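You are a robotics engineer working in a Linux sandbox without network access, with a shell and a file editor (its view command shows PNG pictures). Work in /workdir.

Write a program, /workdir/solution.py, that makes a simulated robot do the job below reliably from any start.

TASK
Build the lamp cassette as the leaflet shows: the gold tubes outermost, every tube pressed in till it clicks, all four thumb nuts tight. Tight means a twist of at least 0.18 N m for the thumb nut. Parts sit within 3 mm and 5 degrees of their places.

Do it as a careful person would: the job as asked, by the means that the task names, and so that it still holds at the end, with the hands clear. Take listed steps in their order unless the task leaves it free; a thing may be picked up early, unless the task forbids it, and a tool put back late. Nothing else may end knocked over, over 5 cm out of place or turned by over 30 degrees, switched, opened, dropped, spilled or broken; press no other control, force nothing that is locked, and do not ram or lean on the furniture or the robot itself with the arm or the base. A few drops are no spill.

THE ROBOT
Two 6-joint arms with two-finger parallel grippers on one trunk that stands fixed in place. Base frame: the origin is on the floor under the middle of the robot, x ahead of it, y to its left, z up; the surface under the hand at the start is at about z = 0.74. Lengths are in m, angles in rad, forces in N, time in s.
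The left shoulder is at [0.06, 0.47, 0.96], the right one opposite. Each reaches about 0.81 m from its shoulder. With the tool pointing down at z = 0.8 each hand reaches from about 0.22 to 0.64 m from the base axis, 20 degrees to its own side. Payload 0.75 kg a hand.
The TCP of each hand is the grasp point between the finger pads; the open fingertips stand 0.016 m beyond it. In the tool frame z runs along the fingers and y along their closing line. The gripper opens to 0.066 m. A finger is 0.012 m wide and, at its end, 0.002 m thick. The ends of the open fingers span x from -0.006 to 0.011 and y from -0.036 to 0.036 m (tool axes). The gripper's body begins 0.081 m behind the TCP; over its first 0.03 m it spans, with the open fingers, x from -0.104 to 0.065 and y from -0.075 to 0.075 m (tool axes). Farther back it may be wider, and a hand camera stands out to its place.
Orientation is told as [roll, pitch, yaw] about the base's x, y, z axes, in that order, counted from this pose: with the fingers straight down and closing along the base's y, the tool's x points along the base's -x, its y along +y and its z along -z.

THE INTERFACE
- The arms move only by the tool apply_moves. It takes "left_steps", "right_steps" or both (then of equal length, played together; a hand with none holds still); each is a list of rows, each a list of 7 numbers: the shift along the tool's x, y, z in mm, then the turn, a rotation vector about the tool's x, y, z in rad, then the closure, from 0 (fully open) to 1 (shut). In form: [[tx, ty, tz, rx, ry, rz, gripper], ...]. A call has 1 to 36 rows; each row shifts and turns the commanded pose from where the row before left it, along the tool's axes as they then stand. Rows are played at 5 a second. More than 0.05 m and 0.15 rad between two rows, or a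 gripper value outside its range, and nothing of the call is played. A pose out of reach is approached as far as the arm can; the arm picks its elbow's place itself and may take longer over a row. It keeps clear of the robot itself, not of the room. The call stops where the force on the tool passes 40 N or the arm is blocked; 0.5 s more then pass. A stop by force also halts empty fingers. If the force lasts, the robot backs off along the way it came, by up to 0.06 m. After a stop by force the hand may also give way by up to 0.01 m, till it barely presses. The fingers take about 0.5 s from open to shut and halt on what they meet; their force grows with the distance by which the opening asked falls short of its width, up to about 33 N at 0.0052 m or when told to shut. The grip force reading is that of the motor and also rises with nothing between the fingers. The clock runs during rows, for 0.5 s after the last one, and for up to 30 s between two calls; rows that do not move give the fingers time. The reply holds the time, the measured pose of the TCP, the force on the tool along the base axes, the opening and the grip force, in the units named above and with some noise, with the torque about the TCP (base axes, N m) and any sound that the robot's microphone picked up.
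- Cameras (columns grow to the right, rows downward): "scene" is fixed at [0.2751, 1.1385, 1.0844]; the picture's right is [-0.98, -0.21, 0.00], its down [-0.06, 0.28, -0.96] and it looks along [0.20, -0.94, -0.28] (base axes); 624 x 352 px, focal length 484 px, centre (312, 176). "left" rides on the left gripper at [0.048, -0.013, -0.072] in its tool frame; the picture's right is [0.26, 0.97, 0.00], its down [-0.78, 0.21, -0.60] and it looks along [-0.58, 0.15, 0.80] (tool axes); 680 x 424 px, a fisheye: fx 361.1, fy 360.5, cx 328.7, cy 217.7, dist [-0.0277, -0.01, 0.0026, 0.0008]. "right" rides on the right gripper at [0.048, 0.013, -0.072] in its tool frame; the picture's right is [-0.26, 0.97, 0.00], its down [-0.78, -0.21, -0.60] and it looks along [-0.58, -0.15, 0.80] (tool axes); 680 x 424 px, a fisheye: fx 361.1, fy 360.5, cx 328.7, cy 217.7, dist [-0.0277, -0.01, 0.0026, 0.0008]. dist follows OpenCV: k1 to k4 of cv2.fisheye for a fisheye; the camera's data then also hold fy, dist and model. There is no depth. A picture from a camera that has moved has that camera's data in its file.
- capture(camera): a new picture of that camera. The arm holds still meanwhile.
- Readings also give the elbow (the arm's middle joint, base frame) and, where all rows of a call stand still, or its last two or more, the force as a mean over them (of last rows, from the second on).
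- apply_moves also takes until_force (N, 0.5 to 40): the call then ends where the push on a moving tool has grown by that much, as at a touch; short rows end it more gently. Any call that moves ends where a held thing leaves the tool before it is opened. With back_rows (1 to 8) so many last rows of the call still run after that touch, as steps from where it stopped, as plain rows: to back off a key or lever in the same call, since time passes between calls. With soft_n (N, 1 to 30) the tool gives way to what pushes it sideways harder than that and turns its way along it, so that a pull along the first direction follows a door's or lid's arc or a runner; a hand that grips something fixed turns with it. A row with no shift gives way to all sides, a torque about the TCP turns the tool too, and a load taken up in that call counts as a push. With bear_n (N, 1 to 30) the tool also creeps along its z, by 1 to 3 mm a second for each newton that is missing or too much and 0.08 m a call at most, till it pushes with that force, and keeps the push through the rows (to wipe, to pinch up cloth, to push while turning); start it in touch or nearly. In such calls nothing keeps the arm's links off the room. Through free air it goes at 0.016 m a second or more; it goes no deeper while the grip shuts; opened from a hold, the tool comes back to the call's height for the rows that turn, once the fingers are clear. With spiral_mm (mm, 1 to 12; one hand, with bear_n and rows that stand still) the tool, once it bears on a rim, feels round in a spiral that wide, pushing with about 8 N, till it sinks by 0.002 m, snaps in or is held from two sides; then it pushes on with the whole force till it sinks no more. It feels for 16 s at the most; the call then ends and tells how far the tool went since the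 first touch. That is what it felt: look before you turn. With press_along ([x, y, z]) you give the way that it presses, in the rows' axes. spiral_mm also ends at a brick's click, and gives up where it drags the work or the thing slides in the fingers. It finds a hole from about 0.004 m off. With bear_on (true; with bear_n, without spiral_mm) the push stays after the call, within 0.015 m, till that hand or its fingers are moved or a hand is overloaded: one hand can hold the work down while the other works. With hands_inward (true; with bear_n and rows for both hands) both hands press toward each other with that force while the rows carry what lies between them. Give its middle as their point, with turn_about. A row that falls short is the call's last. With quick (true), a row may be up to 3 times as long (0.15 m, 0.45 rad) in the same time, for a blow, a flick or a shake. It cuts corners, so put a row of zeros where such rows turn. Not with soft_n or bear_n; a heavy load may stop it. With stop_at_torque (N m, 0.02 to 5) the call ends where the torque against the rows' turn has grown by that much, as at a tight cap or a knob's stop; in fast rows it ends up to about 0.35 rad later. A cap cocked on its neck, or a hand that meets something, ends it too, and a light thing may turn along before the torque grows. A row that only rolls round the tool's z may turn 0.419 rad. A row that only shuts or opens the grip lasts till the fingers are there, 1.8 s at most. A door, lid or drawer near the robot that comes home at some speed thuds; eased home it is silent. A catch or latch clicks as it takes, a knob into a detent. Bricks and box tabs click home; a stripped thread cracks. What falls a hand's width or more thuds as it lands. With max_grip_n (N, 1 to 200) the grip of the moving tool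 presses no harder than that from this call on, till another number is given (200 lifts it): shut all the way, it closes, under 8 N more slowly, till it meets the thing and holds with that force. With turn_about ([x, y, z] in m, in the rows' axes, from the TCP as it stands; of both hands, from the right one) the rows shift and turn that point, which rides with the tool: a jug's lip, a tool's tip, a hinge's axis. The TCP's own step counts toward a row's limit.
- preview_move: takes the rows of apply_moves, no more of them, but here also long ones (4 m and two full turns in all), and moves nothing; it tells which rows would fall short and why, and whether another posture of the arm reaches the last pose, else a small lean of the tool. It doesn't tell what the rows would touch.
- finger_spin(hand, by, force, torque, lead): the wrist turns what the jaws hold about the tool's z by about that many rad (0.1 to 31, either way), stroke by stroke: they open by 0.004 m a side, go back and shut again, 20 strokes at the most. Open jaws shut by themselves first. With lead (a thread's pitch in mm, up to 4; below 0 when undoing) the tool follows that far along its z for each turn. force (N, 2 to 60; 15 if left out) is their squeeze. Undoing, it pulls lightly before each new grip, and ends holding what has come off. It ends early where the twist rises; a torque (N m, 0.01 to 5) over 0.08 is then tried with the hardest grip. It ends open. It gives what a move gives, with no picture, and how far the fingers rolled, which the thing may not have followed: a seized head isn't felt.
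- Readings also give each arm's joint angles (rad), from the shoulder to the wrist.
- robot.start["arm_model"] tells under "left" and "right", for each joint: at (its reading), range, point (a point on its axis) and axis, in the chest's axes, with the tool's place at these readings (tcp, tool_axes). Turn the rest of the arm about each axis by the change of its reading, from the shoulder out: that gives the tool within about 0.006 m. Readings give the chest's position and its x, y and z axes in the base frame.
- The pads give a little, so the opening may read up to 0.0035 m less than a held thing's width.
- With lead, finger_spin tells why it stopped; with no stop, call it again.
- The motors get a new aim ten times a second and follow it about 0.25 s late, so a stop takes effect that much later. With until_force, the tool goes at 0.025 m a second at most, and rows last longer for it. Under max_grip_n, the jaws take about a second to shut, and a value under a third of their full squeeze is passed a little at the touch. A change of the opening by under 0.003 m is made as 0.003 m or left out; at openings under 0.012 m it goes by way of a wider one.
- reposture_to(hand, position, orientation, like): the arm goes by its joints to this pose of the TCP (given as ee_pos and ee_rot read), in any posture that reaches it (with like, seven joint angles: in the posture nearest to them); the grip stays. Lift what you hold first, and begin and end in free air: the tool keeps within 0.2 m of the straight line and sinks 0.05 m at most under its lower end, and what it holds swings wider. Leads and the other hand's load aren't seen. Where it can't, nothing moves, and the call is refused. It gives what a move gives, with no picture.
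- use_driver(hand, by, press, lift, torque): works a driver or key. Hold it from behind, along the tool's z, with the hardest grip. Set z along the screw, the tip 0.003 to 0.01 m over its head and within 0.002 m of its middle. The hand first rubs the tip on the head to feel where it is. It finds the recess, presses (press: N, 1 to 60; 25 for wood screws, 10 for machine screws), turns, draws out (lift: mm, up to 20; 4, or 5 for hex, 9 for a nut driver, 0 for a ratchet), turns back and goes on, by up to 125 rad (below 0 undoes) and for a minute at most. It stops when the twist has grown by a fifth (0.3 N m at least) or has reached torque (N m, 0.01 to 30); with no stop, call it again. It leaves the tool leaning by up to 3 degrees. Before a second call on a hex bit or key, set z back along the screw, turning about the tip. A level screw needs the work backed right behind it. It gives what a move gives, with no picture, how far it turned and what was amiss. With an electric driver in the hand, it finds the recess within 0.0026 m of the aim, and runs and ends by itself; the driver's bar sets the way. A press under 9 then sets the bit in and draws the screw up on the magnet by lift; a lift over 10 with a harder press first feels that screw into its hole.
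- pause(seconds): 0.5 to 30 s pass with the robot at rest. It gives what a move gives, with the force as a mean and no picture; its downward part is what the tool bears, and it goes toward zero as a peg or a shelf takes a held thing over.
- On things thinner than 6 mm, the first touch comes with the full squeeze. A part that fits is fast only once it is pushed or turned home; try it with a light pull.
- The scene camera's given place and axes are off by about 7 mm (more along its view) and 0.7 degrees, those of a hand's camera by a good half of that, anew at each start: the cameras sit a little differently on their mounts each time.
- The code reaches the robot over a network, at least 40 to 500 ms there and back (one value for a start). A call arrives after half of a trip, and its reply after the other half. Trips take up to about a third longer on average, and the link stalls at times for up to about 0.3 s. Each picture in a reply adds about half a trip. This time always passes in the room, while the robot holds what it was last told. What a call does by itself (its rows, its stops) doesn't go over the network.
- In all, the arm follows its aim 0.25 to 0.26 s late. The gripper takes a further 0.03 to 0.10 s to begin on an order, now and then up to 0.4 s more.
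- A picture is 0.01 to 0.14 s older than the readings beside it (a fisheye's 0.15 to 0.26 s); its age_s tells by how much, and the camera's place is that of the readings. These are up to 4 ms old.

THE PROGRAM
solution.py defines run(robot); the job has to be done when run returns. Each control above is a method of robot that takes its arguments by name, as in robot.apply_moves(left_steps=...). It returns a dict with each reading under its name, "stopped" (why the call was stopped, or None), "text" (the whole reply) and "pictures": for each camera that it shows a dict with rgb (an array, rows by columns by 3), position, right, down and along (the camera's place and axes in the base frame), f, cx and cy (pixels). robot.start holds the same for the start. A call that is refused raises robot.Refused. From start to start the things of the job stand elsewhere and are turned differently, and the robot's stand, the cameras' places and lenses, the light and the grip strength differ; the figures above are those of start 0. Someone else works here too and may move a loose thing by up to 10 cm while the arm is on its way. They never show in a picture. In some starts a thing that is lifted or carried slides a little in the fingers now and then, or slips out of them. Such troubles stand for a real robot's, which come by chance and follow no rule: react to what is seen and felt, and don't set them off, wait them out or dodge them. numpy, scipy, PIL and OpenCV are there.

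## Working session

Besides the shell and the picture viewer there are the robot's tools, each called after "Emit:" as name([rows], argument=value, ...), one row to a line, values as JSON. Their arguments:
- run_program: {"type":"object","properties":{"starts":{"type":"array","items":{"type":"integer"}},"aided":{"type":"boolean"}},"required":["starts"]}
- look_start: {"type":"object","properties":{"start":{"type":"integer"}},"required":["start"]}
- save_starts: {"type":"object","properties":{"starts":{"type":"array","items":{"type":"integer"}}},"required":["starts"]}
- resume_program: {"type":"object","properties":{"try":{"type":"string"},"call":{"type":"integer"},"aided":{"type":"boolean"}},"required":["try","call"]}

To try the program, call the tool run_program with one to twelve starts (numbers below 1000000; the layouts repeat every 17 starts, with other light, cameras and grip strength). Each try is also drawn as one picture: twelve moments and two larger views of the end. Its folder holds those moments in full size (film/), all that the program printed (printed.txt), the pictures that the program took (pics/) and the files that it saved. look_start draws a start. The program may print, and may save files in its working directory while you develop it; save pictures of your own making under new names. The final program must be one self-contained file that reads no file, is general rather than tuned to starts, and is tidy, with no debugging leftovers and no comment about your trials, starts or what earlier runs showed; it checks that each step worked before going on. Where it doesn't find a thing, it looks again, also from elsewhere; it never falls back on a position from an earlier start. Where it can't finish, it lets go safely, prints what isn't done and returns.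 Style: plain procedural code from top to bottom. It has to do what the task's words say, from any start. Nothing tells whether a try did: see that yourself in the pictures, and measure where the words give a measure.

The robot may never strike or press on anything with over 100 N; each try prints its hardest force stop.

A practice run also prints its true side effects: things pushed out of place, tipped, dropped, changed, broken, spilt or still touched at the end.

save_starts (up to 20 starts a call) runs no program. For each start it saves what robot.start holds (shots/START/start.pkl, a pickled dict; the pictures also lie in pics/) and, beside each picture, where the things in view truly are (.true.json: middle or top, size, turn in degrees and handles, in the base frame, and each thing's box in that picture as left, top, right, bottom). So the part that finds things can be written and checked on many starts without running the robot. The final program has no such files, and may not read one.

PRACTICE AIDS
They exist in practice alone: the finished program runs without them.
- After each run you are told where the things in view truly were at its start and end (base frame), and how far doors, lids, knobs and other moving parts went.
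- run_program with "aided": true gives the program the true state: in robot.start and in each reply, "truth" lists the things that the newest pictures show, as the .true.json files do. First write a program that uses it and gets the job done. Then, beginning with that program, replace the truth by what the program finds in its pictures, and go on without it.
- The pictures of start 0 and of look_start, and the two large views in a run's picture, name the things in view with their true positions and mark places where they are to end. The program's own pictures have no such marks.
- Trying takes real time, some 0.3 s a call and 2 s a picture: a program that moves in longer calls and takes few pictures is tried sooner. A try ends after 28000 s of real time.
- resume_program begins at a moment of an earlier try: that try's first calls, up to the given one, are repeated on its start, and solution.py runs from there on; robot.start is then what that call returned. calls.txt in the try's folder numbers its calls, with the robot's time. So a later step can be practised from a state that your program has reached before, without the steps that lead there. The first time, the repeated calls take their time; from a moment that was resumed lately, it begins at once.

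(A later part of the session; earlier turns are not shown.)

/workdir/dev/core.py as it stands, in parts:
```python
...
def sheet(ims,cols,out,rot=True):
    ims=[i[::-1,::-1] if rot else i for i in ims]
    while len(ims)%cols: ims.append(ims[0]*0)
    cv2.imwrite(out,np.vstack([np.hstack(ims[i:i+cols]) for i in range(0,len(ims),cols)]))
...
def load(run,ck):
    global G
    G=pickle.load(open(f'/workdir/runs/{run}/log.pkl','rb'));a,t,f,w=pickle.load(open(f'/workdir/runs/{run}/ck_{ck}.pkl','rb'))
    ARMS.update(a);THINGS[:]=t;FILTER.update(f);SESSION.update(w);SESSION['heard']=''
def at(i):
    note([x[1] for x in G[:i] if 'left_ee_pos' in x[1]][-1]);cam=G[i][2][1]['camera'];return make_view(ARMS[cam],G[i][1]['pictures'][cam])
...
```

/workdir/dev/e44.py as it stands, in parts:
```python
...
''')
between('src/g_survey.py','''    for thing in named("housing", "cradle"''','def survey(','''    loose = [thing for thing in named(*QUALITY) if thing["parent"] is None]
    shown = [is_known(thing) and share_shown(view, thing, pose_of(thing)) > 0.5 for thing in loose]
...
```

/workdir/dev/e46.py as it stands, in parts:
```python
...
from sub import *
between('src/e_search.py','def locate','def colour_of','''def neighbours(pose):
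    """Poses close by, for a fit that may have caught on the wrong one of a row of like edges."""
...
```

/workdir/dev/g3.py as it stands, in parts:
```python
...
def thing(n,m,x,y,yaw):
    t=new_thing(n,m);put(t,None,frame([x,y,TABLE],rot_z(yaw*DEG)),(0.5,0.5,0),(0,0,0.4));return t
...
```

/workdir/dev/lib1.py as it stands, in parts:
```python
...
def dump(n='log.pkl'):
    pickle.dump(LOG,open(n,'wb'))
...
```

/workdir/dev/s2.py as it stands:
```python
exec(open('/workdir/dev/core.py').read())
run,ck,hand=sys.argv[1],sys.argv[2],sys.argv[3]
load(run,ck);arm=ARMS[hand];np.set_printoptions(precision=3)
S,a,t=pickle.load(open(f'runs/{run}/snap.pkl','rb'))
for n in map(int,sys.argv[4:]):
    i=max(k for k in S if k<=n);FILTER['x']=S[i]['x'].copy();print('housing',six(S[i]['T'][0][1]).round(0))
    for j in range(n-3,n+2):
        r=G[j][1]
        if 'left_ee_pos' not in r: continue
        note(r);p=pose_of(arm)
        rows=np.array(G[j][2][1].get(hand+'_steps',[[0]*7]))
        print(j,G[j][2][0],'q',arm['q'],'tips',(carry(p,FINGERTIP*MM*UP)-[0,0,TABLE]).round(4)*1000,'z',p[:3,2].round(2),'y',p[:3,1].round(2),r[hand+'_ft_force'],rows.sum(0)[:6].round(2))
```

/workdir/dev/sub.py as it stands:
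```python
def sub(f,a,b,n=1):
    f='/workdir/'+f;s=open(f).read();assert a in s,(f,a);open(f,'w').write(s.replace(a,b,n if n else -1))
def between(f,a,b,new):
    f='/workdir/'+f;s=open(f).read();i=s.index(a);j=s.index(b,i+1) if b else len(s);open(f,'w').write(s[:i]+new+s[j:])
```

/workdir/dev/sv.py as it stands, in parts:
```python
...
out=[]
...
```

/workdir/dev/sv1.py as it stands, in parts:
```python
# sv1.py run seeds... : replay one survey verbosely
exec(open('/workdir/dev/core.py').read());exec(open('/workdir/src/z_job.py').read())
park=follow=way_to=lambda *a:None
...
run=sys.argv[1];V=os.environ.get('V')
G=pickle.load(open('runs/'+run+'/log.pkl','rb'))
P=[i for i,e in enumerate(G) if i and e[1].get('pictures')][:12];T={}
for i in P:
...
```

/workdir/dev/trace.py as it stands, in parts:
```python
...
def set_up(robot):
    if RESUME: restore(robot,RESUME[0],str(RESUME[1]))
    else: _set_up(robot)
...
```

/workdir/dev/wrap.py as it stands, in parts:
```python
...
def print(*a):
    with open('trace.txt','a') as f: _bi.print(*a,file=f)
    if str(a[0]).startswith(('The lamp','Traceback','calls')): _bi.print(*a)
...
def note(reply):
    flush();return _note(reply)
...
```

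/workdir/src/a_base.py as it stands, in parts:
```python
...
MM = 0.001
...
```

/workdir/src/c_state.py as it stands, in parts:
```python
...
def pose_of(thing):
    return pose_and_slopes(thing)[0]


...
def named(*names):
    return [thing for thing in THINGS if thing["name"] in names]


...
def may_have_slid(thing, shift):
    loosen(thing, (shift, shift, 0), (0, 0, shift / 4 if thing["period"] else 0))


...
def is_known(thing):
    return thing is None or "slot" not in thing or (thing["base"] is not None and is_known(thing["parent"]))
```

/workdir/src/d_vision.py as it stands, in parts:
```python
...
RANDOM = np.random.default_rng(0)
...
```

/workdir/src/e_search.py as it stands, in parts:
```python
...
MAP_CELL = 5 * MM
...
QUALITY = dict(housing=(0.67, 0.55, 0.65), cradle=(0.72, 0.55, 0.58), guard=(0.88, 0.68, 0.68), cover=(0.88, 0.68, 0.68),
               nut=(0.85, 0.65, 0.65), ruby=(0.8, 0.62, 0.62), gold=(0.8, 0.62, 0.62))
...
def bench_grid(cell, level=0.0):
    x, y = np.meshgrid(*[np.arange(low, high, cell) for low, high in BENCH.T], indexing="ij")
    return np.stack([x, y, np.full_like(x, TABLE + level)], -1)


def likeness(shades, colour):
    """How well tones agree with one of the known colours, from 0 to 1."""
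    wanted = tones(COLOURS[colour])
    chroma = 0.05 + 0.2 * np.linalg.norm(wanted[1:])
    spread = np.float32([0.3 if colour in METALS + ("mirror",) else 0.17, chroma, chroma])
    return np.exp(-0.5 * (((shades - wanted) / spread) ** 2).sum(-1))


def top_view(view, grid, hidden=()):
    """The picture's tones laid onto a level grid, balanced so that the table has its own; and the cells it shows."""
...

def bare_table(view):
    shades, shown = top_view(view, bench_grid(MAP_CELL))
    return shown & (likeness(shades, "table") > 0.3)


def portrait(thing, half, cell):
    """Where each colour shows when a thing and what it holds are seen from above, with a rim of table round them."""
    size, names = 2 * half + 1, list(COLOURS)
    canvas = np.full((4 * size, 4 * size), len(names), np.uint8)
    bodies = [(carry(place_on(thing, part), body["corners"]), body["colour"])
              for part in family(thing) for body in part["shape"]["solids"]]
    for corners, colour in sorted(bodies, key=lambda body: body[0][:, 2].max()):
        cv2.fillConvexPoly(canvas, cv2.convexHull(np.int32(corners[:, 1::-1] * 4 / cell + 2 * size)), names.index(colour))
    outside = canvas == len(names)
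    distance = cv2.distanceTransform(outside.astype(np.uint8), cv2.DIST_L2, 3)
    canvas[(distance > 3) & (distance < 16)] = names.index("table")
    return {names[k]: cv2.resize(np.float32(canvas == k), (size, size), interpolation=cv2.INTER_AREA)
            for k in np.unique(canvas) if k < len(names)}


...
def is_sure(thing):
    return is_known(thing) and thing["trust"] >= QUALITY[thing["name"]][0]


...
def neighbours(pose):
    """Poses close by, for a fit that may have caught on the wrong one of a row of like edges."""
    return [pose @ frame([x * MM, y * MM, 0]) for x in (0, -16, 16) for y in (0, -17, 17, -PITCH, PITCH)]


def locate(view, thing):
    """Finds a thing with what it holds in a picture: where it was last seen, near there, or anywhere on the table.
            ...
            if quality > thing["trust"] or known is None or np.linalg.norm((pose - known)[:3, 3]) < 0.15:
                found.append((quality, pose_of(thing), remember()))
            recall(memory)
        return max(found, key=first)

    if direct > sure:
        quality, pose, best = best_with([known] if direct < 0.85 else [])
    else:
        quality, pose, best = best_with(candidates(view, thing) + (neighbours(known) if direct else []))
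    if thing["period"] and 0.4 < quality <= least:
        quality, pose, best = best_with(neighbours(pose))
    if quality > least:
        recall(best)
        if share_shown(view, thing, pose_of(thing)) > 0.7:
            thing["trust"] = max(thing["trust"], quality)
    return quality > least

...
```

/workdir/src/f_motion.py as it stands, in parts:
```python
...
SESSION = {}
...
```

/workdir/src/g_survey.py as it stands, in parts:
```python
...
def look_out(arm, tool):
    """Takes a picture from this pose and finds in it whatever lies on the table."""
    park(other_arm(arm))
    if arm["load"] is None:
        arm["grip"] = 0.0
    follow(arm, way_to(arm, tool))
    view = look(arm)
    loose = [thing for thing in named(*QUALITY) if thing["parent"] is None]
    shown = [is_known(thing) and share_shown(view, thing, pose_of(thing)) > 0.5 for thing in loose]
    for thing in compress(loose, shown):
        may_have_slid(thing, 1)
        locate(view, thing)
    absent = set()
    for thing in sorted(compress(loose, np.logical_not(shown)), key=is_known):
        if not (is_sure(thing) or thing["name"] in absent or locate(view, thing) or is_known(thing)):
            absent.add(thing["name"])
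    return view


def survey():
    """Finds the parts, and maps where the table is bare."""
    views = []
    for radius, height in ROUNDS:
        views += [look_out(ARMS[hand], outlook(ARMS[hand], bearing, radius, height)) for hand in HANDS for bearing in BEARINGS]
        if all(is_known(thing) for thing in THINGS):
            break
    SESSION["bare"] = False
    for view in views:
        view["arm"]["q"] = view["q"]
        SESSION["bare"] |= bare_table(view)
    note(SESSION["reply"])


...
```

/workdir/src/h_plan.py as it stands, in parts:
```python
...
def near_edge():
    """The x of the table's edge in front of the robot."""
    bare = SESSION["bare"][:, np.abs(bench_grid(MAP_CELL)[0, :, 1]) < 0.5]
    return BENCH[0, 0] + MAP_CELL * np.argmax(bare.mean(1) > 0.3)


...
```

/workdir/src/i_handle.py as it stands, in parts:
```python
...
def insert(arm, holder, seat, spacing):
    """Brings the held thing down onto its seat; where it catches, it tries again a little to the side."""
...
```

```bash
cd /workdir; export OMP_NUM_THREADS=1 OPENBLAS_NUM_THREADS=1; V=1 python3 dev/sv1.py 044_start132 1 > /tmp/a.txt & V=1 python3 dev/sv1.py 044_start132 0 > /tmp/b.txt; wait; cat /tmp/a.txt; echo; tail -19 /tmp/b.txt
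```

```text
left cover 0.53 cover 0.27 cover 0.2 cover 0.36 cover 0.35 cover 0.27 cover 1.0 cover 0.27 cover 0.27 cover 0.39 cover 0.27 cover 1.0 cover 0.29 cover 0.27 cover 0.49 cover 0.27 cover 1.0 cover 0.27 nut 1.0 
     off [-0.03  0.46  0.59 -0.43 -1.94  0.03] sag [-0.03 -0.05 -0.01] stand [-0.01 -0.01 -0.19] seat [ 2.35  0.51 -1.13] [-0.69  0.07 -0.2 ] lens [-4.22  0.06  1.52  0.42 -0.3 ] 
     cover[ 8. 12.] nut[13.  6.]
left cover 0.96 nut 0.99 guard 0.11 guard 0.11 nut 1.0 nut 0.95 nut 0.95 
     off [ 0.08  0.49  0.52 -0.24 -1.59  0.83] sag [-0.03 -0.04 -0.  ] stand [-0.01 -0.01 -0.15] seat [ 2.4   0.46 -0.98] [-0.67  0.07 -0.2 ] lens [-4.74  0.12  1.66  0.15 -0.28] 
     cover[ 4. 10.] nut[7. 6.] nut[10.  6.] nut[12.  8.]
left cover 0.99 nut 1.0 nut 0.99 nut 0.93 cradle 0.86 nut 0.94 
     off [ 0.89  0.2   1.25 -1.29 -1.86  2.34] sag [-0.01 -0.09 -0.01] stand [-0.    0.01 -0.26] seat [ 2.49  0.5  -1.17] [-0.68  0.06 -0.2 ] lens [-4.17  0.13  1.88  0.37 -0.19] 
     cradle[ 3. -0.] cover[3. 4.] nut[5. 2.] nut[8. 2.] nut[8. 4.] nut[ 8. -8.]
left cradle 0.86 cover 1.0 nut 0.98 nut 0.99 nut 0.98 guard 0.16 guard 0.24 guard 0.14 guard 0.14 guard 0.13 guard 0.12 guard 0.21 guard 0.09 
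     off [ 1.62  0.44  0.54 -0.89 -1.35  2.92] sag [-0.02 -0.06 -0.01] stand [-0.01  0.   -0.19] seat [ 2.47  0.51 -1.13] [-0.69  0.03 -0.19] lens [-4.36  0.3   1.68  0.45 -0.04] 
     cradle[5. 6.] cover[3. 5.] nut[5. 2.] nut[7. 3.] nut[8. 4.] nut[11. -2.]
left cradle 0.82 cradle 0.82 cover 1.0 nut 0.97 nut 0.95 nut 0.93 nut 0.9 housing 0.92 housing 0.32 housing 0.2 housing 0.31 housing 0.3 guard 0.77 guard 0.03 guard 0.17 guard 0.18 guard 0.34 guard 0.17 guard 0.39 guard 0.06 
     off [ 1.64  0.87 -0.56 -0.55 -0.06  2.99] sag [-0.04 -0.   -0.01] stand [-0.   -0.01  0.02] seat [ 2.36  0.51 -1.77] [-0.59  0.   -0.21] lens [-2.09  0.13  1.1  -0.14 -0.18] 
     housing[14. 10.] cradle[8. 6.] guard[16. 10.] cover[5. 6.] nut[7. 2.] nut[8. 3.] nut[10.  4.] nut[12.  3.]
left housing 0.95 cradle 0.74 cradle 0.74 guard 0.77 guard 0.77 guard 0.17 guard 0.12 guard 0.36 guard 0.28 guard 0.42 guard 0.04 guard 0.04 guard 0.77 guard 0.77 guard 0.77 guard 0.77 guard 0.77 guard 0.77 guard 0.77 guard 0.77 guard 0.77 guard 0.77 guard 0.77 guard 0.77 guard 0.77 guard 0.77 guard 0.78 cover 1.0 nut 0.97 nut 0.96 nut 0.97 nut 0.9 
     off [ 1.37  0.83 -0.83 -0.76 -0.06  2.65] sag [-0.03  0.02 -0.  ] stand [-0.   -0.01  0.08] seat [ 2.5   0.61 -2.3 ] [-0.59  0.03 -0.21] lens [-0.43  0.01  1.7   0.22  0.08] 
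     housing[13.  7.] cradle[8. 7.] guard[18.  5.] cover[5. 7.] nut[6. 3.] nut[8. 3.] nut[9. 4.] nut[13.  4.]
right guard 0.73 guard 0.73 guard 0.74 guard 0.73 guard 0.33 guard 0.73 guard 0.27 guard 0.74 guard 0.74 guard 0.74 guard 0.73 guard 0.43 guard 0.43 guard 0.43 guard 0.3 guard 0.54 guard 0.26 cover 0.1 cover 0.08 cover 0.9 
     off [ 1.05 -0.84 -0.78 -2.04 -0.54  3.17] sag [ 0.06  0.06 -0.  ] stand [0.26 0.72 0.14] seat [-2.14 -1.94 -2.26] [-0.62 -0.11  0.07] lens [-3.11  0.01 -1.56  1.28  0.13] 
     housing[ 4. -3.] cradle[ 4. -3.] guard[ 3. -6.] cover[ 6. -2.] cover[ 3. -7.] nut[ 5. -3.] nut[ 5. -3.] nut[ 4. -2.] nut[ 2. -3.]
right cover 0.85 cover 0.85 cover 1.0 cover 0.4 cover 0.4 cover 0.32 cover 0.35 cover 0.25 cover 0.27 cover 0.85 cover 0.85 cover 0.85 cover 0.85 cover 0.43 cover 0.85 cover 0.85 cover 0.85 cover 0.85 cover 0.41 cover 0.85 cover 0.85 cover 0.85 cover 0.85 cover 0.43 guard 0.78 guard 0.75 guard 0.76 guard 0.75 guard 0.76 guard 0.34 guard 0.76 guard 0.76 guard 0.76 guard 0.76 guard 0.34 guard 0.78 guard 0 
     off [ 0.64  0.36 -0.76 -0.38 -0.46  1.36] sag [0.02 0.1  0.01] stand [0.32 0.54 0.16] seat [-2.15 -1.84 -2.81] [-0.61 -0.09  0.08] lens [-1.31 -0.03 -1.47  1.61  0.18] 
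     housing[ 5. -3.] cradle[ 4. -2.] guard[ 4. -5.] cover[ 6. -1.] cover[ 1. 10.] nut[ 5. -2.] nut[ 5. -2.] nut[ 4. -1.] nut[ 3. -2.]
right guard 0.92 cover 0.33 cover 1.0 cover 0.81 cover 0.32 cover 0.28 cover 0.33 cover 0.37 cover 0.21 cover 0.2 cover 1.0 cover 1.0 cover 1.0 cover 0.43 cover 0.43 cover 0.29 cover 0.29 cover 0.29 cover 0.07 cover 0.1 cover 1.0 cover 1.0 cover 1.0 cover 0.4 cover 0.47 nut 0.05 nut 0.91 nut 0.9 nut 0.9 nut 0.08 nut 0.9 nut 0.0 nut 0.9 nut 0.9 nut 0.33 nut 0.9 nut 0.0 nut 0.23 nut 0.23 nut 0.0 nut 0.26  
     off [-0.76 -1.61  0.69 -0.88  0.14  1.62] sag [0.15 0.01 0.05] stand [ 0.71  1.49 -0.08] seat [-2.32 -2.17 -2.55] [-0.5  -0.1   0.11] lens [-2.04 -0.1  -2.12 -0.33 -0.19] 
     housing[-1. -9.] cradle[ 2. -8.] guard[ -5. -12.] cover[ 5. -8.] cover[-11.  -1.] nut[ 3. -7.] nut[ 2. -7.] nut[ 1. -6.] nut[-4. -6.]
right guard 0.9 
     off [ 0.45 -0.91  0.88 -0.59 -0.7   2.61] sag [0.12 0.01 0.05] stand [ 0.62  1.07 -0.04] seat [-2.34 -2.23 -2.47] [-0.47 -0.13  0.12] lens [-2.28 -0.16 -2.35 -0.75 -0.24] 
     housing[ 1. -7.] cradle[ 2. -6.] guard[ -1. -10.] cover[ 5. -6.] cover[-7.  2.] nut[ 3. -5.] nut[ 3. -5.] nut[ 2. -4.] nut[-2. -4.]
right housing 0.87 cradle 0.83 cradle 0.83 guard 0.85 guard 0.85 guard 0.34 guard 0.31 guard 0.35 guard 0.29 guard 0.21 guard 0.13 guard 0.08 guard 0.85 guard 0.86 guard 0.85 guard 0.37 guard 0.85 guard 0.85 guard 0.85 guard 0.85 guard 0.85 guard 0.85 guard 0.85 guard 0.86 guard 0.85 guard 0.85 guard 0.85 cover 0.38 cover 0.44 cover 0.4 cover 0.3 cover 0.31 cover 0.99 cover 0.99 cover 0.99 cover 0.4 cov 
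     off [ 0.9  -0.1   0.55 -0.1  -1.47  2.95] sag [0.08 0.05 0.08] stand [ 0.52  0.65 -0.02] seat [-2.08 -2.28 -2.25] [-0.44 -0.05  0.12] lens [-2.95 -0.36 -1.07 -1.08 -0.28] 
     housing[ 3. -5.] cradle[ 3. -3.] guard[ 2. -6.] cover[ 5. -3.] cover[-3.  4.] nut[ 4. -3.] nut[ 4. -4.] nut[ 3. -3.] nut[ 0. -2.]
right housing 0.86 cradle 0.81 cradle 0.81 cover 0.36 cover 0.99 cover 0.82 cover 0.41 cover 0.28 cover 0.38 cover 0.38 cover 0.99 cover 0.99 cover 0.99 cover 0.44 cover 0.51 cover 0.36 cover 0.35 cover 0.36 cover 0.05 cover 0.09 cover 0.99 cover 0.99 cover 0.99 cover 0.44 cover 0.52 nut 0.75 nut 0.74 nut 0.76 nut 0.74 nut 0.75 nut 0.0 nut 0.73 nut 0.74 nut 0.75 nut 0.75 nut 0.0 nut 0.79 nut 0.79 nut 0. 
     off [ 2.36 -1.13 -0.85  1.87 -1.7   1.7 ] sag [0.08 0.06 0.08] stand [ 0.5   0.66 -0.04] seat [-2.38 -2.34 -2.21] [-0.41 -0.12  0.13] lens [-3.19 -0.52 -2.46 -1.53 -0.19] 
     housing[ 3. -6.] cradle[ 4. -3.] guard[ 2. -6.] cover[ 5. -3.] cover[-4.  4.] nut[ 4. -4.] nut[ 4. -4.] nut[ 3. -3.] nut[-19.  45.]
1 worst 49 edge 0.225

right guard 0.73 guard 0.73 guard 0.74 guard 0.73 guard 0.26 guard 0.73 guard 0.36 guard 0.54 guard 0.74 guard 0.74 guard 0.73 guard 0.43 guard 0.43 guard 0.43 guard 0.3 guard 0.42 guard 0.26 cover 0.08 cover 0.08 cover 0.9 
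     off [ 1.05 -0.84 -0.78 -2.03 -0.54  3.17] sag [ 0.06  0.06 -0.  ] stand [0.26 0.72 0.14] seat [-2.14 -1.94 -2.26] [-0.62 -0.11  0.07] lens [-3.11  0.01 -1.55  1.28  0.13] 
     housing[ 4. -3.] cradle[ 4. -3.] guard[ 3. -6.] cover[ 6. -2.] cover[ 3. -7.] nut[ 5. -3.] nut[ 5. -3.] nut[ 4. -2.] nut[ 2. -3.]
right cover 0.85 cover 0.85 cover 1.0 cover 0.4 cover 0.4 cover 0.32 cover 0.35 cover 0.25 cover 0.27 cover 0.85 cover 0.85 cover 0.85 cover 0.85 cover 0.43 cover 0.85 cover 0.85 cover 0.85 cover 0.85 cover 0.41 cover 0.85 cover 0.85 cover 0.85 cover 0.85 cover 0.43 guard 0.76 guard 0.78 guard 0.76 guard 0.78 guard 0.76 guard 0.36 guard 0.76 guard 0.76 guard 0.76 guard 0.57 guard 0.34 guard 0.78 guard 0 
     off [ 0.15  0.25 -0.61 -1.41 -0.93  1.84] sag [ 0.05  0.07 -0.01] stand [0.36 0.61 0.1 ] seat [-2.17 -1.86 -2.71] [-0.59 -0.08  0.08] lens [-1.62 -0.02 -1.48  1.4   0.14] 
     housing[ 4. -3.] cradle[ 4. -3.] guard[ 3. -6.] cover[ 6. -2.] cover[ 3. -7.] nut[ 4. -3.] nut[ 5. -3.] nut[ 4. -2.] nut[ 2. -3.]
right guard 0.92 cover 1.0 nut 0.91 
     off [ 0.54  0.75 -0.78 -0.67 -1.41  2.48] sag [-0.    0.08 -0.02] stand [0.12 0.32 0.12] seat [-2.04 -1.71 -2.93] [-0.62 -0.06  0.07] lens [-0.83 -0.05 -0.9   2.14  0.13] 
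     housing[8. 0.] cradle[6. 1.] guard[ 9. -1.] cover[6. 1.] cover[ 7. -2.] nut[ 5. -1.] nut[ 6. -1.] nut[6. 0.] nut[ 6. -1.]
right guard 0.9 
     off [ 0.55  0.97 -0.82 -0.64 -1.55  2.38] sag [-0.03  0.07 -0.02] stand [0.09 0.48 0.13] seat [-2.   -1.74 -2.89] [-0.62 -0.06  0.07] lens [-0.97 -0.09 -0.79  2.03  0.11] 
     housing[8. 1.] cradle[6. 1.] guard[10. -1.] cover[6. 1.] cover[ 8. -2.] nut[ 6. -1.] nut[ 6. -1.] nut[7. 0.] nut[ 7. -1.]
right housing 0.87 cradle 0.83 cradle 0.83 guard 0.85 guard 0.86 guard 0.35 guard 0.3 guard 0.35 guard 0.27 guard 0.21 guard 0.17 guard 0.86 guard 0.86 guard 0.86 guard 0.38 guard 0.86 guard 0.86 guard 0.86 guard 0.86 guard 0.28 guard 0.85 guard 0.86 guard 0.86 guard 0.86 guard 0.86 guard 0.85 cover 0.99 nut 0.96 
     off [ 0.36  0.63 -0.15 -0.35 -1.95  2.31] sag [ 0.    0.03 -0.01] stand [ 0.15 -0.16  0.  ] seat [-1.84 -1.86 -2.33] [-0.63  0.01  0.07] lens [-2.87 -0.31  0.1   1.67  0.2 ] 
     housing[ 7. -0.] cradle[6. 1.] guard[ 8. -1.] cover[6. 1.] cover[ 6. -2.] nut[ 5. -0.] nut[ 6. -0.] nut[6. 1.] nut[ 5. -1.]
right housing 0.86 cradle 0.81 cradle 0.81 cover 1.0 nut 0.73 nut 0.75 nut 0.75 nut 0.73 nut 0.77 nut 0.73 nut 0.73 nut 0.74 nut 0.73 nut 0.76 nut 0.73 nut 0.76 nut 0.73 nut 0.75 nut 0.2 nut 0.73 nut 0.76 nut 0.76 nut 0.78 nut 0.77 nut 0.77 nut 0.76 nut 0.78 nut 0.76 nut 0.76 nut 0.77 nut 0.0 nut 0.77 nut 0.76 nut 0.78 nut 0.22 nut 0.76 nut 0.83 nut 0.82 nut 0.84 nut 0.82 nut 0.84 nut 0.82 nut 0.83 nut  
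     off [ 0.36  0.72 -0.09 -0.57 -2.12  2.58] sag [ 0.    0.03 -0.01] stand [0.14 0.09 0.02] seat [-2.68 -1.7  -1.98] [-0.73 -0.13  0.08] lens [-4.39 -0.51 -3.47  2.74  0.56] 
     housing[ 7. -1.] cradle[6. 1.] guard[ 8. -2.] cover[6. 1.] cover[ 5. -3.] nut[ 5. -1.] nut[ 6. -1.] nut[6. 0.] nut[ 6. -1.]
0 worst 8 edge 0.260
```

```bash
cd /workdir; cat > dev/e47.py <<'E'
import sys; sys.path.insert(0,'/workdir/dev')
from sub import *
sub('src/g_survey.py','''        may_have_slid(thing, 1)
        locate(view, thing)
    absent''','''        may_have_slid(thing, 1 if is_sure(thing) else 10)
        locate(view, thing)
    absent''')
sub('src/e_search.py','(neighbours(known) if direct else [])','(neighbours(known) if direct and thing["period"] else [])')
between('src/e_search.py','def bare_table','def portrait','''def bare_table(view):
    """Votes for each cell of the bench: 1 where the picture shows bare table, -1 where it shows something else."""
    shades, shown = top_view(view, bench_grid(MAP_CELL))
    return shown * np.where(likeness(shades, "table") > 0.3, 1, -1)


''')
sub('src/g_survey.py','''    SESSION["bare"] = False
    for view in views:
        view["arm"]["q"] = view["q"]
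        SESSION["bare"] |= bare_table(view)
    note(SESSION["reply"])
''','''    votes = 0
    for view in views:
        view["arm"]["q"] = view["q"]
        votes += bare_table(view)
    SESSION["bare"] = votes > 0
    note(SESSION["reply"])
''')
E
python3 dev/e47.py
cat > dev/sv2.py <<'E'
# sv2.py glob seed : replay surveys, print worst error, edge, and save the maps
exec(open('/workdir/dev/core.py').read());exec(open('/workdir/src/z_job.py').read())
park=follow=way_to=lambda *a:None
class R: pass
ROUNDS=ROUNDS[:1];ims=[];out=[]
_bt=bare_table;VV=[]
def bare_table(v): b=_bt(v);VV.append(b);return b
for run in sorted(glob.glob('runs/'+sys.argv[1])):
    G=pickle.load(open(run+'/log.pkl','rb'));RANDOM=np.random.default_rng(int(sys.argv[2]));r=R();r.start=G[0][1];set_up(r);VV.clear()
    P=[i for i,e in enumerate(G) if i and e[1].get('pictures')][:12];it=iter(P);T={}
    def look(arm): return at(next(it))
    for i in P:
        for t in G[i][1]['truth']: T[tuple(t['centre'])]=t
    survey();e=[min(np.linalg.norm(np.subtract(t['centre'],pose_of(th)[:3,3])[:2]) for t in T.values() if th['name'] in t['name'])/MM for th in named(*QUALITY) if is_known(th)]
    out.append(max(e));print('%s(%d):%.0f%s/%.0f'%(run[-3:],int(run[-3:])%17,max(e),'?'*(9-len(e)),near_edge()*1000),end=' ',flush=True)
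    ims.append(np.uint8(SESSION['bare']*170+(np.array(VV)>0).any(0)*85)[::-1,::-1]);pickle.dump(VV,open('/tmp/votes_%s.pkl'%run[-3:],'wb'))
print('\nmean',np.mean(out));sheet(ims,3,'v/bare_%s.png'%sys.argv[1][:3],False)
E
export OMP_NUM_THREADS=1 OPENBLAS_NUM_THREADS=1; python3 dev/sv2.py '044*' 1 > /tmp/a.txt & python3 dev/sv2.py '045*' 1 > /tmp/b.txt; wait; cat /tmp/a.txt /tmp/b.txt; python3 dev/sv1.py 044_start132 1 3 4 & python3 dev/sv1.py 044_start132 8 11 0; wait
```

```text
117(15):7/180 119(0):13/255 120(1):14/295 122(3):14/255 123(4):6/300 127(8):11/195 128(9):11/245 129(10):10/300 130(11):4/250 131(12):9/295 132(13):7/260 133(14):5/300 
mean 9.302120188364777
134(15):7/190 135(16):7/200 136(0):11/255 137(1):14/295 138(2):5/200 139(3):11/255 140(4):9/305 141(5):4/205 142(6):7/250 143(7):11/205 144(8):9/195 145(9):12/245 
mean 8.768542507531278
1 worst 7 edge 0.260
8 worst 7 edge 0.260
3 worst 7 edge 0.260
11 worst 8 edge 0.260
0 worst 7 edge 0.260
4 worst 7 edge 0.260
```

View /workdir/v/bare_045.png

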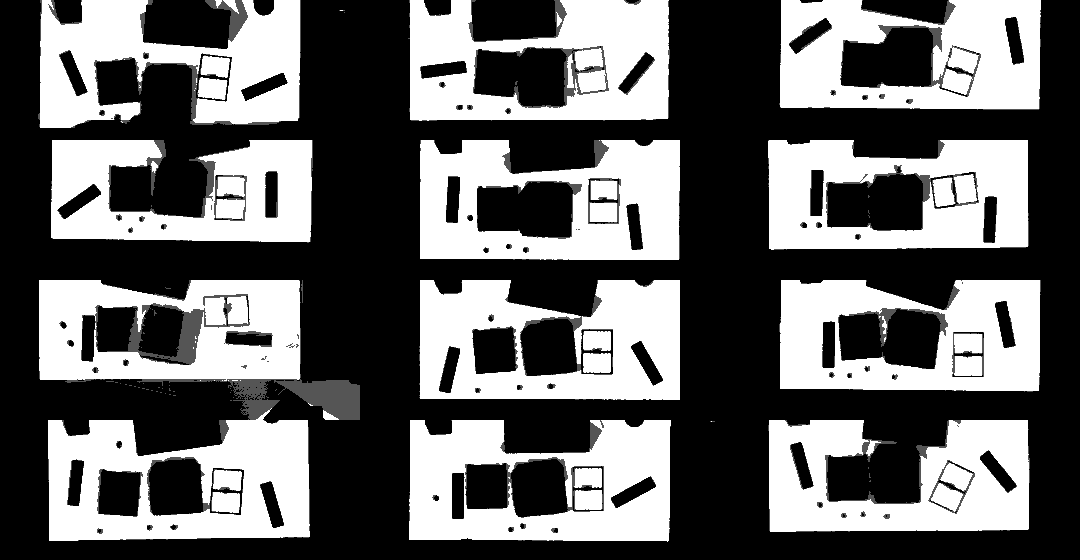

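```bash
cd /workdir; grep -n -E "stroke|shove|passed its|plan_part.*shift \[" runs/045_start145/trace.txt | cut -c1-150 | sed -n 3,22p; python3 dev/s2.py 045_start145 10 left 468 477 486 495 2>&1 | cut -c1-260
```

```text
32:[91 t=156] shove [-0.15 -0.   -0.  ] -> (array([363.69, 115.85]), np.float64(2.4315639751205236)) true ([0.368, 0.113, 0.771], 2.0, 0)
194:[444 t=582] plan_part cost 12.5 right guard2 lean 10 width 11 shift [-0.   -0.12 -0.  ]
200:   [468 t=626 apply_moves] stopped in row 11 (left hand): the force on the tool passed its limit at 40 N (the readings are from after the stop); t
201:[468 t=626] stroke left False [-1.0, -0.5, -0.6] tips z 24.0 lean 17
203:   [477 t=640 apply_moves] stopped in row 12 (left hand): the force on the tool passed its limit at 40 N (the readings are from after the stop); t
204:[477 t=640] stroke left False [0.3, -0.1, -0.4] tips z 21.5 lean 18
206:   [486 t=654 apply_moves] stopped in row 12 (left hand): the force on the tool passed its limit at 40 N (the readings are from after the stop); t
207:[486 t=654] stroke left False [-2.0, 1.2, -1.7] tips z 21.1 lean 18
209:[495 t=669] stroke left True [-1.7, 19.3, 7.5] tips z 25.0 lean 22
211:[499 t=675] shove [-0.   -0.12 -0.  ] -> (array([375.48,  -0.84]), np.float64(2.477243307868897)) true ([0.379, -0.006, 0.771], 2.0, 0)
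227:[528 t=713] plan_part cost 11.6 left cover3 lean -10 width 52 shift [0.   0.07 0.  ]
233:   [552 t=757 apply_moves] stopped in row 13 (right hand): the force on the tool passed its limit at 40 N (the readings are from after the stop); 
234:[552 t=757] stroke right False [-0.1, 1.3, -1.8] tips z 18.5 lean 18
236:[561 t=773] stroke right True [0.4, -20.6, 5.2] tips z 22.0 lean 22
238:[565 t=780] shove [0.   0.07 0.  ] -> (array([378.06,  65.38]), np.float64(2.924755371342231)) true ([0.381, 0.063, 0.771], 2.0, 0)
413:[1145 t=1628] stroke left True [0.8, 13.4, 5.8] tips z 27.4 lean 25
415:[1154 t=1644] stroke left True [-2.1, 23.0, 6.7] tips z 21.4 lean 22
417:[1159 t=1655] shove [-0.   -0.12 -0.  ] -> (array([385.93, -47.  ]), np.float64(5.020531076453863)) true ([0.39, -0.051, 0.771], 4.0, 0)
housing [366. 120. 739.   0.  -0.   2.]
465 apply_moves q [-0.487  0.351  2.073 -0.431  0.684  1.404] tips [358.4 254.2  46.8] z [-0.09 -0.24 -0.97] y [ 1.   -0.03 -0.09] [2.9, -2.4, 4.9] [20.07 -2.49 26.    0.02  0.03  0.07]
466 reposture_to q [-0.486  0.399  2.088 -0.501  0.605  1.411] tips [360.3 249.9  28.1] z [-0.07 -0.27 -0.96] y [ 1.    0.04 -0.09] [2.7, -2.8, 5.4] [0 0 0 0 0 0]
467 apply_moves q [-0.508  0.411  2.072 -0.5    0.605  1.382] tips [359.8 241.1  26.8] z [-0.08 -0.26 -0.96] y [ 0.99  0.04 -0.09] [-11.3, 6.8, 4.2] [-15.07   0.66   1.02   0.    -0.01   0.01]
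468 apply_moves q [-0.558  0.418  2.078 -0.547  0.501  1.4  ] tips [365.9 219.6  24.8] z [-0.   -0.3  -0.96] y [ 1.    0.04 -0.01] [-1.0, -0.5, -0.6] [-81.68 -10.96  26.14  -0.2   -0.15   0.06]
469 apply_moves q [-0.531  0.401  2.096 -0.556  0.503  1.435] tips [367.7 229.8  27.4] z [ 0.   -0.3  -0.95] y [ 1.    0.04 -0.01] [10.6, -7.5, -7.2] [  4.85   3.95 -13.57  -0.02  -0.02   0.  ]
housing [367.  99. 739.  -0.  -0.   2.]
474 apply_moves q [-0.538  0.378  2.019 -0.414  0.695  1.33 ] tips [360.5 233.7  47.7] z [-0.09 -0.23 -0.97] y [ 1.   -0.02 -0.09] [2.0, -1.6, 5.2] [19.75  3.29 25.96  0.    0.04  0.07]
475 reposture_to q [-0.533  0.429  2.031 -0.483  0.624  1.336] tips [362.1 230.1  27.7] z [-0.08 -0.26 -0.96] y [ 0.99  0.04 -0.1 ] [2.9, -1.8, 5.0] [0 0 0 0 0 0]
476 apply_moves q [-0.553  0.44   2.015 -0.484  0.628  1.319] tips [360.6 221.3  27.1] z [-0.09 -0.26 -0.96] y [ 0.99  0.04 -0.1 ] [-10.7, 7.2, 3.1] [-14.41   0.14   0.98   0.    -0.     0.02]
477 apply_moves q [-0.622  0.456  2.023 -0.556  0.469  1.35 ] tips [368.8 189.8  22.4] z [ 0.02 -0.31 -0.95] y [1.   0.04 0.01] [0.3, -0.1, -0.4] [-81.65 -10.92  25.76  -0.2   -0.17   0.06]
478 apply_moves q [-0.595  0.436  2.044 -0.57   0.47   1.387] tips [371.  199.8  26.3] z [ 0.03 -0.32 -0.95] y [1.   0.04 0.02] [11.3, -8.3, -7.3] [  3.94   4.43 -14.49  -0.02  -0.02   0.  ]
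housing [370.  69. 739.  -0.  -0.   2.]
483 apply_moves q [-0.607  0.422  1.947 -0.399  0.691  1.24 ] tips [363.1 203.1  45.8] z [-0.08 -0.23 -0.97] y [ 1.   -0.01 -0.08] [3.3, -2.5, 5.4] [19.32  3.94 26.49 -0.    0.04  0.07]
484 reposture_to q [-0.602  0.467  1.958 -0.469  0.624  1.254] tips [364.8 198.6  27.8] z [-0.07 -0.26 -0.96] y [ 1.    0.04 -0.08] [2.9, -2.8, 4.5] [0 0 0 0 0 0]
485 apply_moves q [-0.622  0.482  1.936 -0.459  0.634  1.217] tips [363.1 190.5  26.3] z [-0.08 -0.26 -0.96] y [ 0.99  0.05 -0.09] [-10.6, 8.7, 3.4] [-14.16  -0.2    0.76  -0.    -0.     0.01]
486 apply_moves q [-0.677  0.496  1.946 -0.506  0.482  1.246] tips [371.  163.5  22. ] z [ 0.03 -0.31 -0.95] y [1.   0.04 0.02] [-2.0, 1.2, -1.7] [-72.62 -10.63  22.38  -0.18  -0.17   0.05]
487 apply_moves q [-0.654  0.47   1.976 -0.531  0.474  1.291] tips [372.4 172.8  26.6] z [ 0.03 -0.32 -0.95] y [1.   0.04 0.02] [10.8, -8.3, -6.7] [  3.15   4.63 -15.53  -0.02  -0.02   0.  ]
housing [373.  42. 739.  -0.  -0.   2.]
492 apply_moves q [-0.662  0.452  1.9   -0.394  0.655  1.192] tips [366.6 176.2  44.8] z [-0.04 -0.25 -0.97] y [ 1.   -0.02 -0.04] [2.0, -1.8, 4.3] [19.28  3.75 26.14 -0.01  0.03  0.07]
493 reposture_to q [-0.655  0.496  1.908 -0.467  0.598  1.203] tips [367.3 172.3  27.3] z [-0.04 -0.28 -0.96] y [ 1.    0.04 -0.06] [3.0, -2.5, 4.8] [0 0 0 0 0 0]
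494 apply_moves q [-0.674  0.51   1.884 -0.458  0.608  1.176] tips [366.1 163.4  26.7] z [-0.05 -0.28 -0.96] y [ 1.    0.04 -0.06] [-10.4, 8.2, 2.7] [-14.38  -0.42   1.43   0.    -0.     0.01]
495 apply_moves q [-0.749  0.527  1.887 -0.541  0.427  1.221] tips [371.5 122.8  26.1] z [ 0.07 -0.36 -0.93] y [1.   0.04 0.06] [-1.7, 19.3, 7.5] [-50.74  -8.04  13.11  -0.12  -0.12   0.04]
496 apply_moves q [-0.727  0.518  1.924 -0.564  0.42   1.265] tips [369.3 136.7  21.4] z [ 0.06 -0.35 -0.93] y [1.   0.04 0.05] [7.2, -6.1, -8.0] [ 23.18  10.56 -13.68  -0.01   0.02   0.  ]
```

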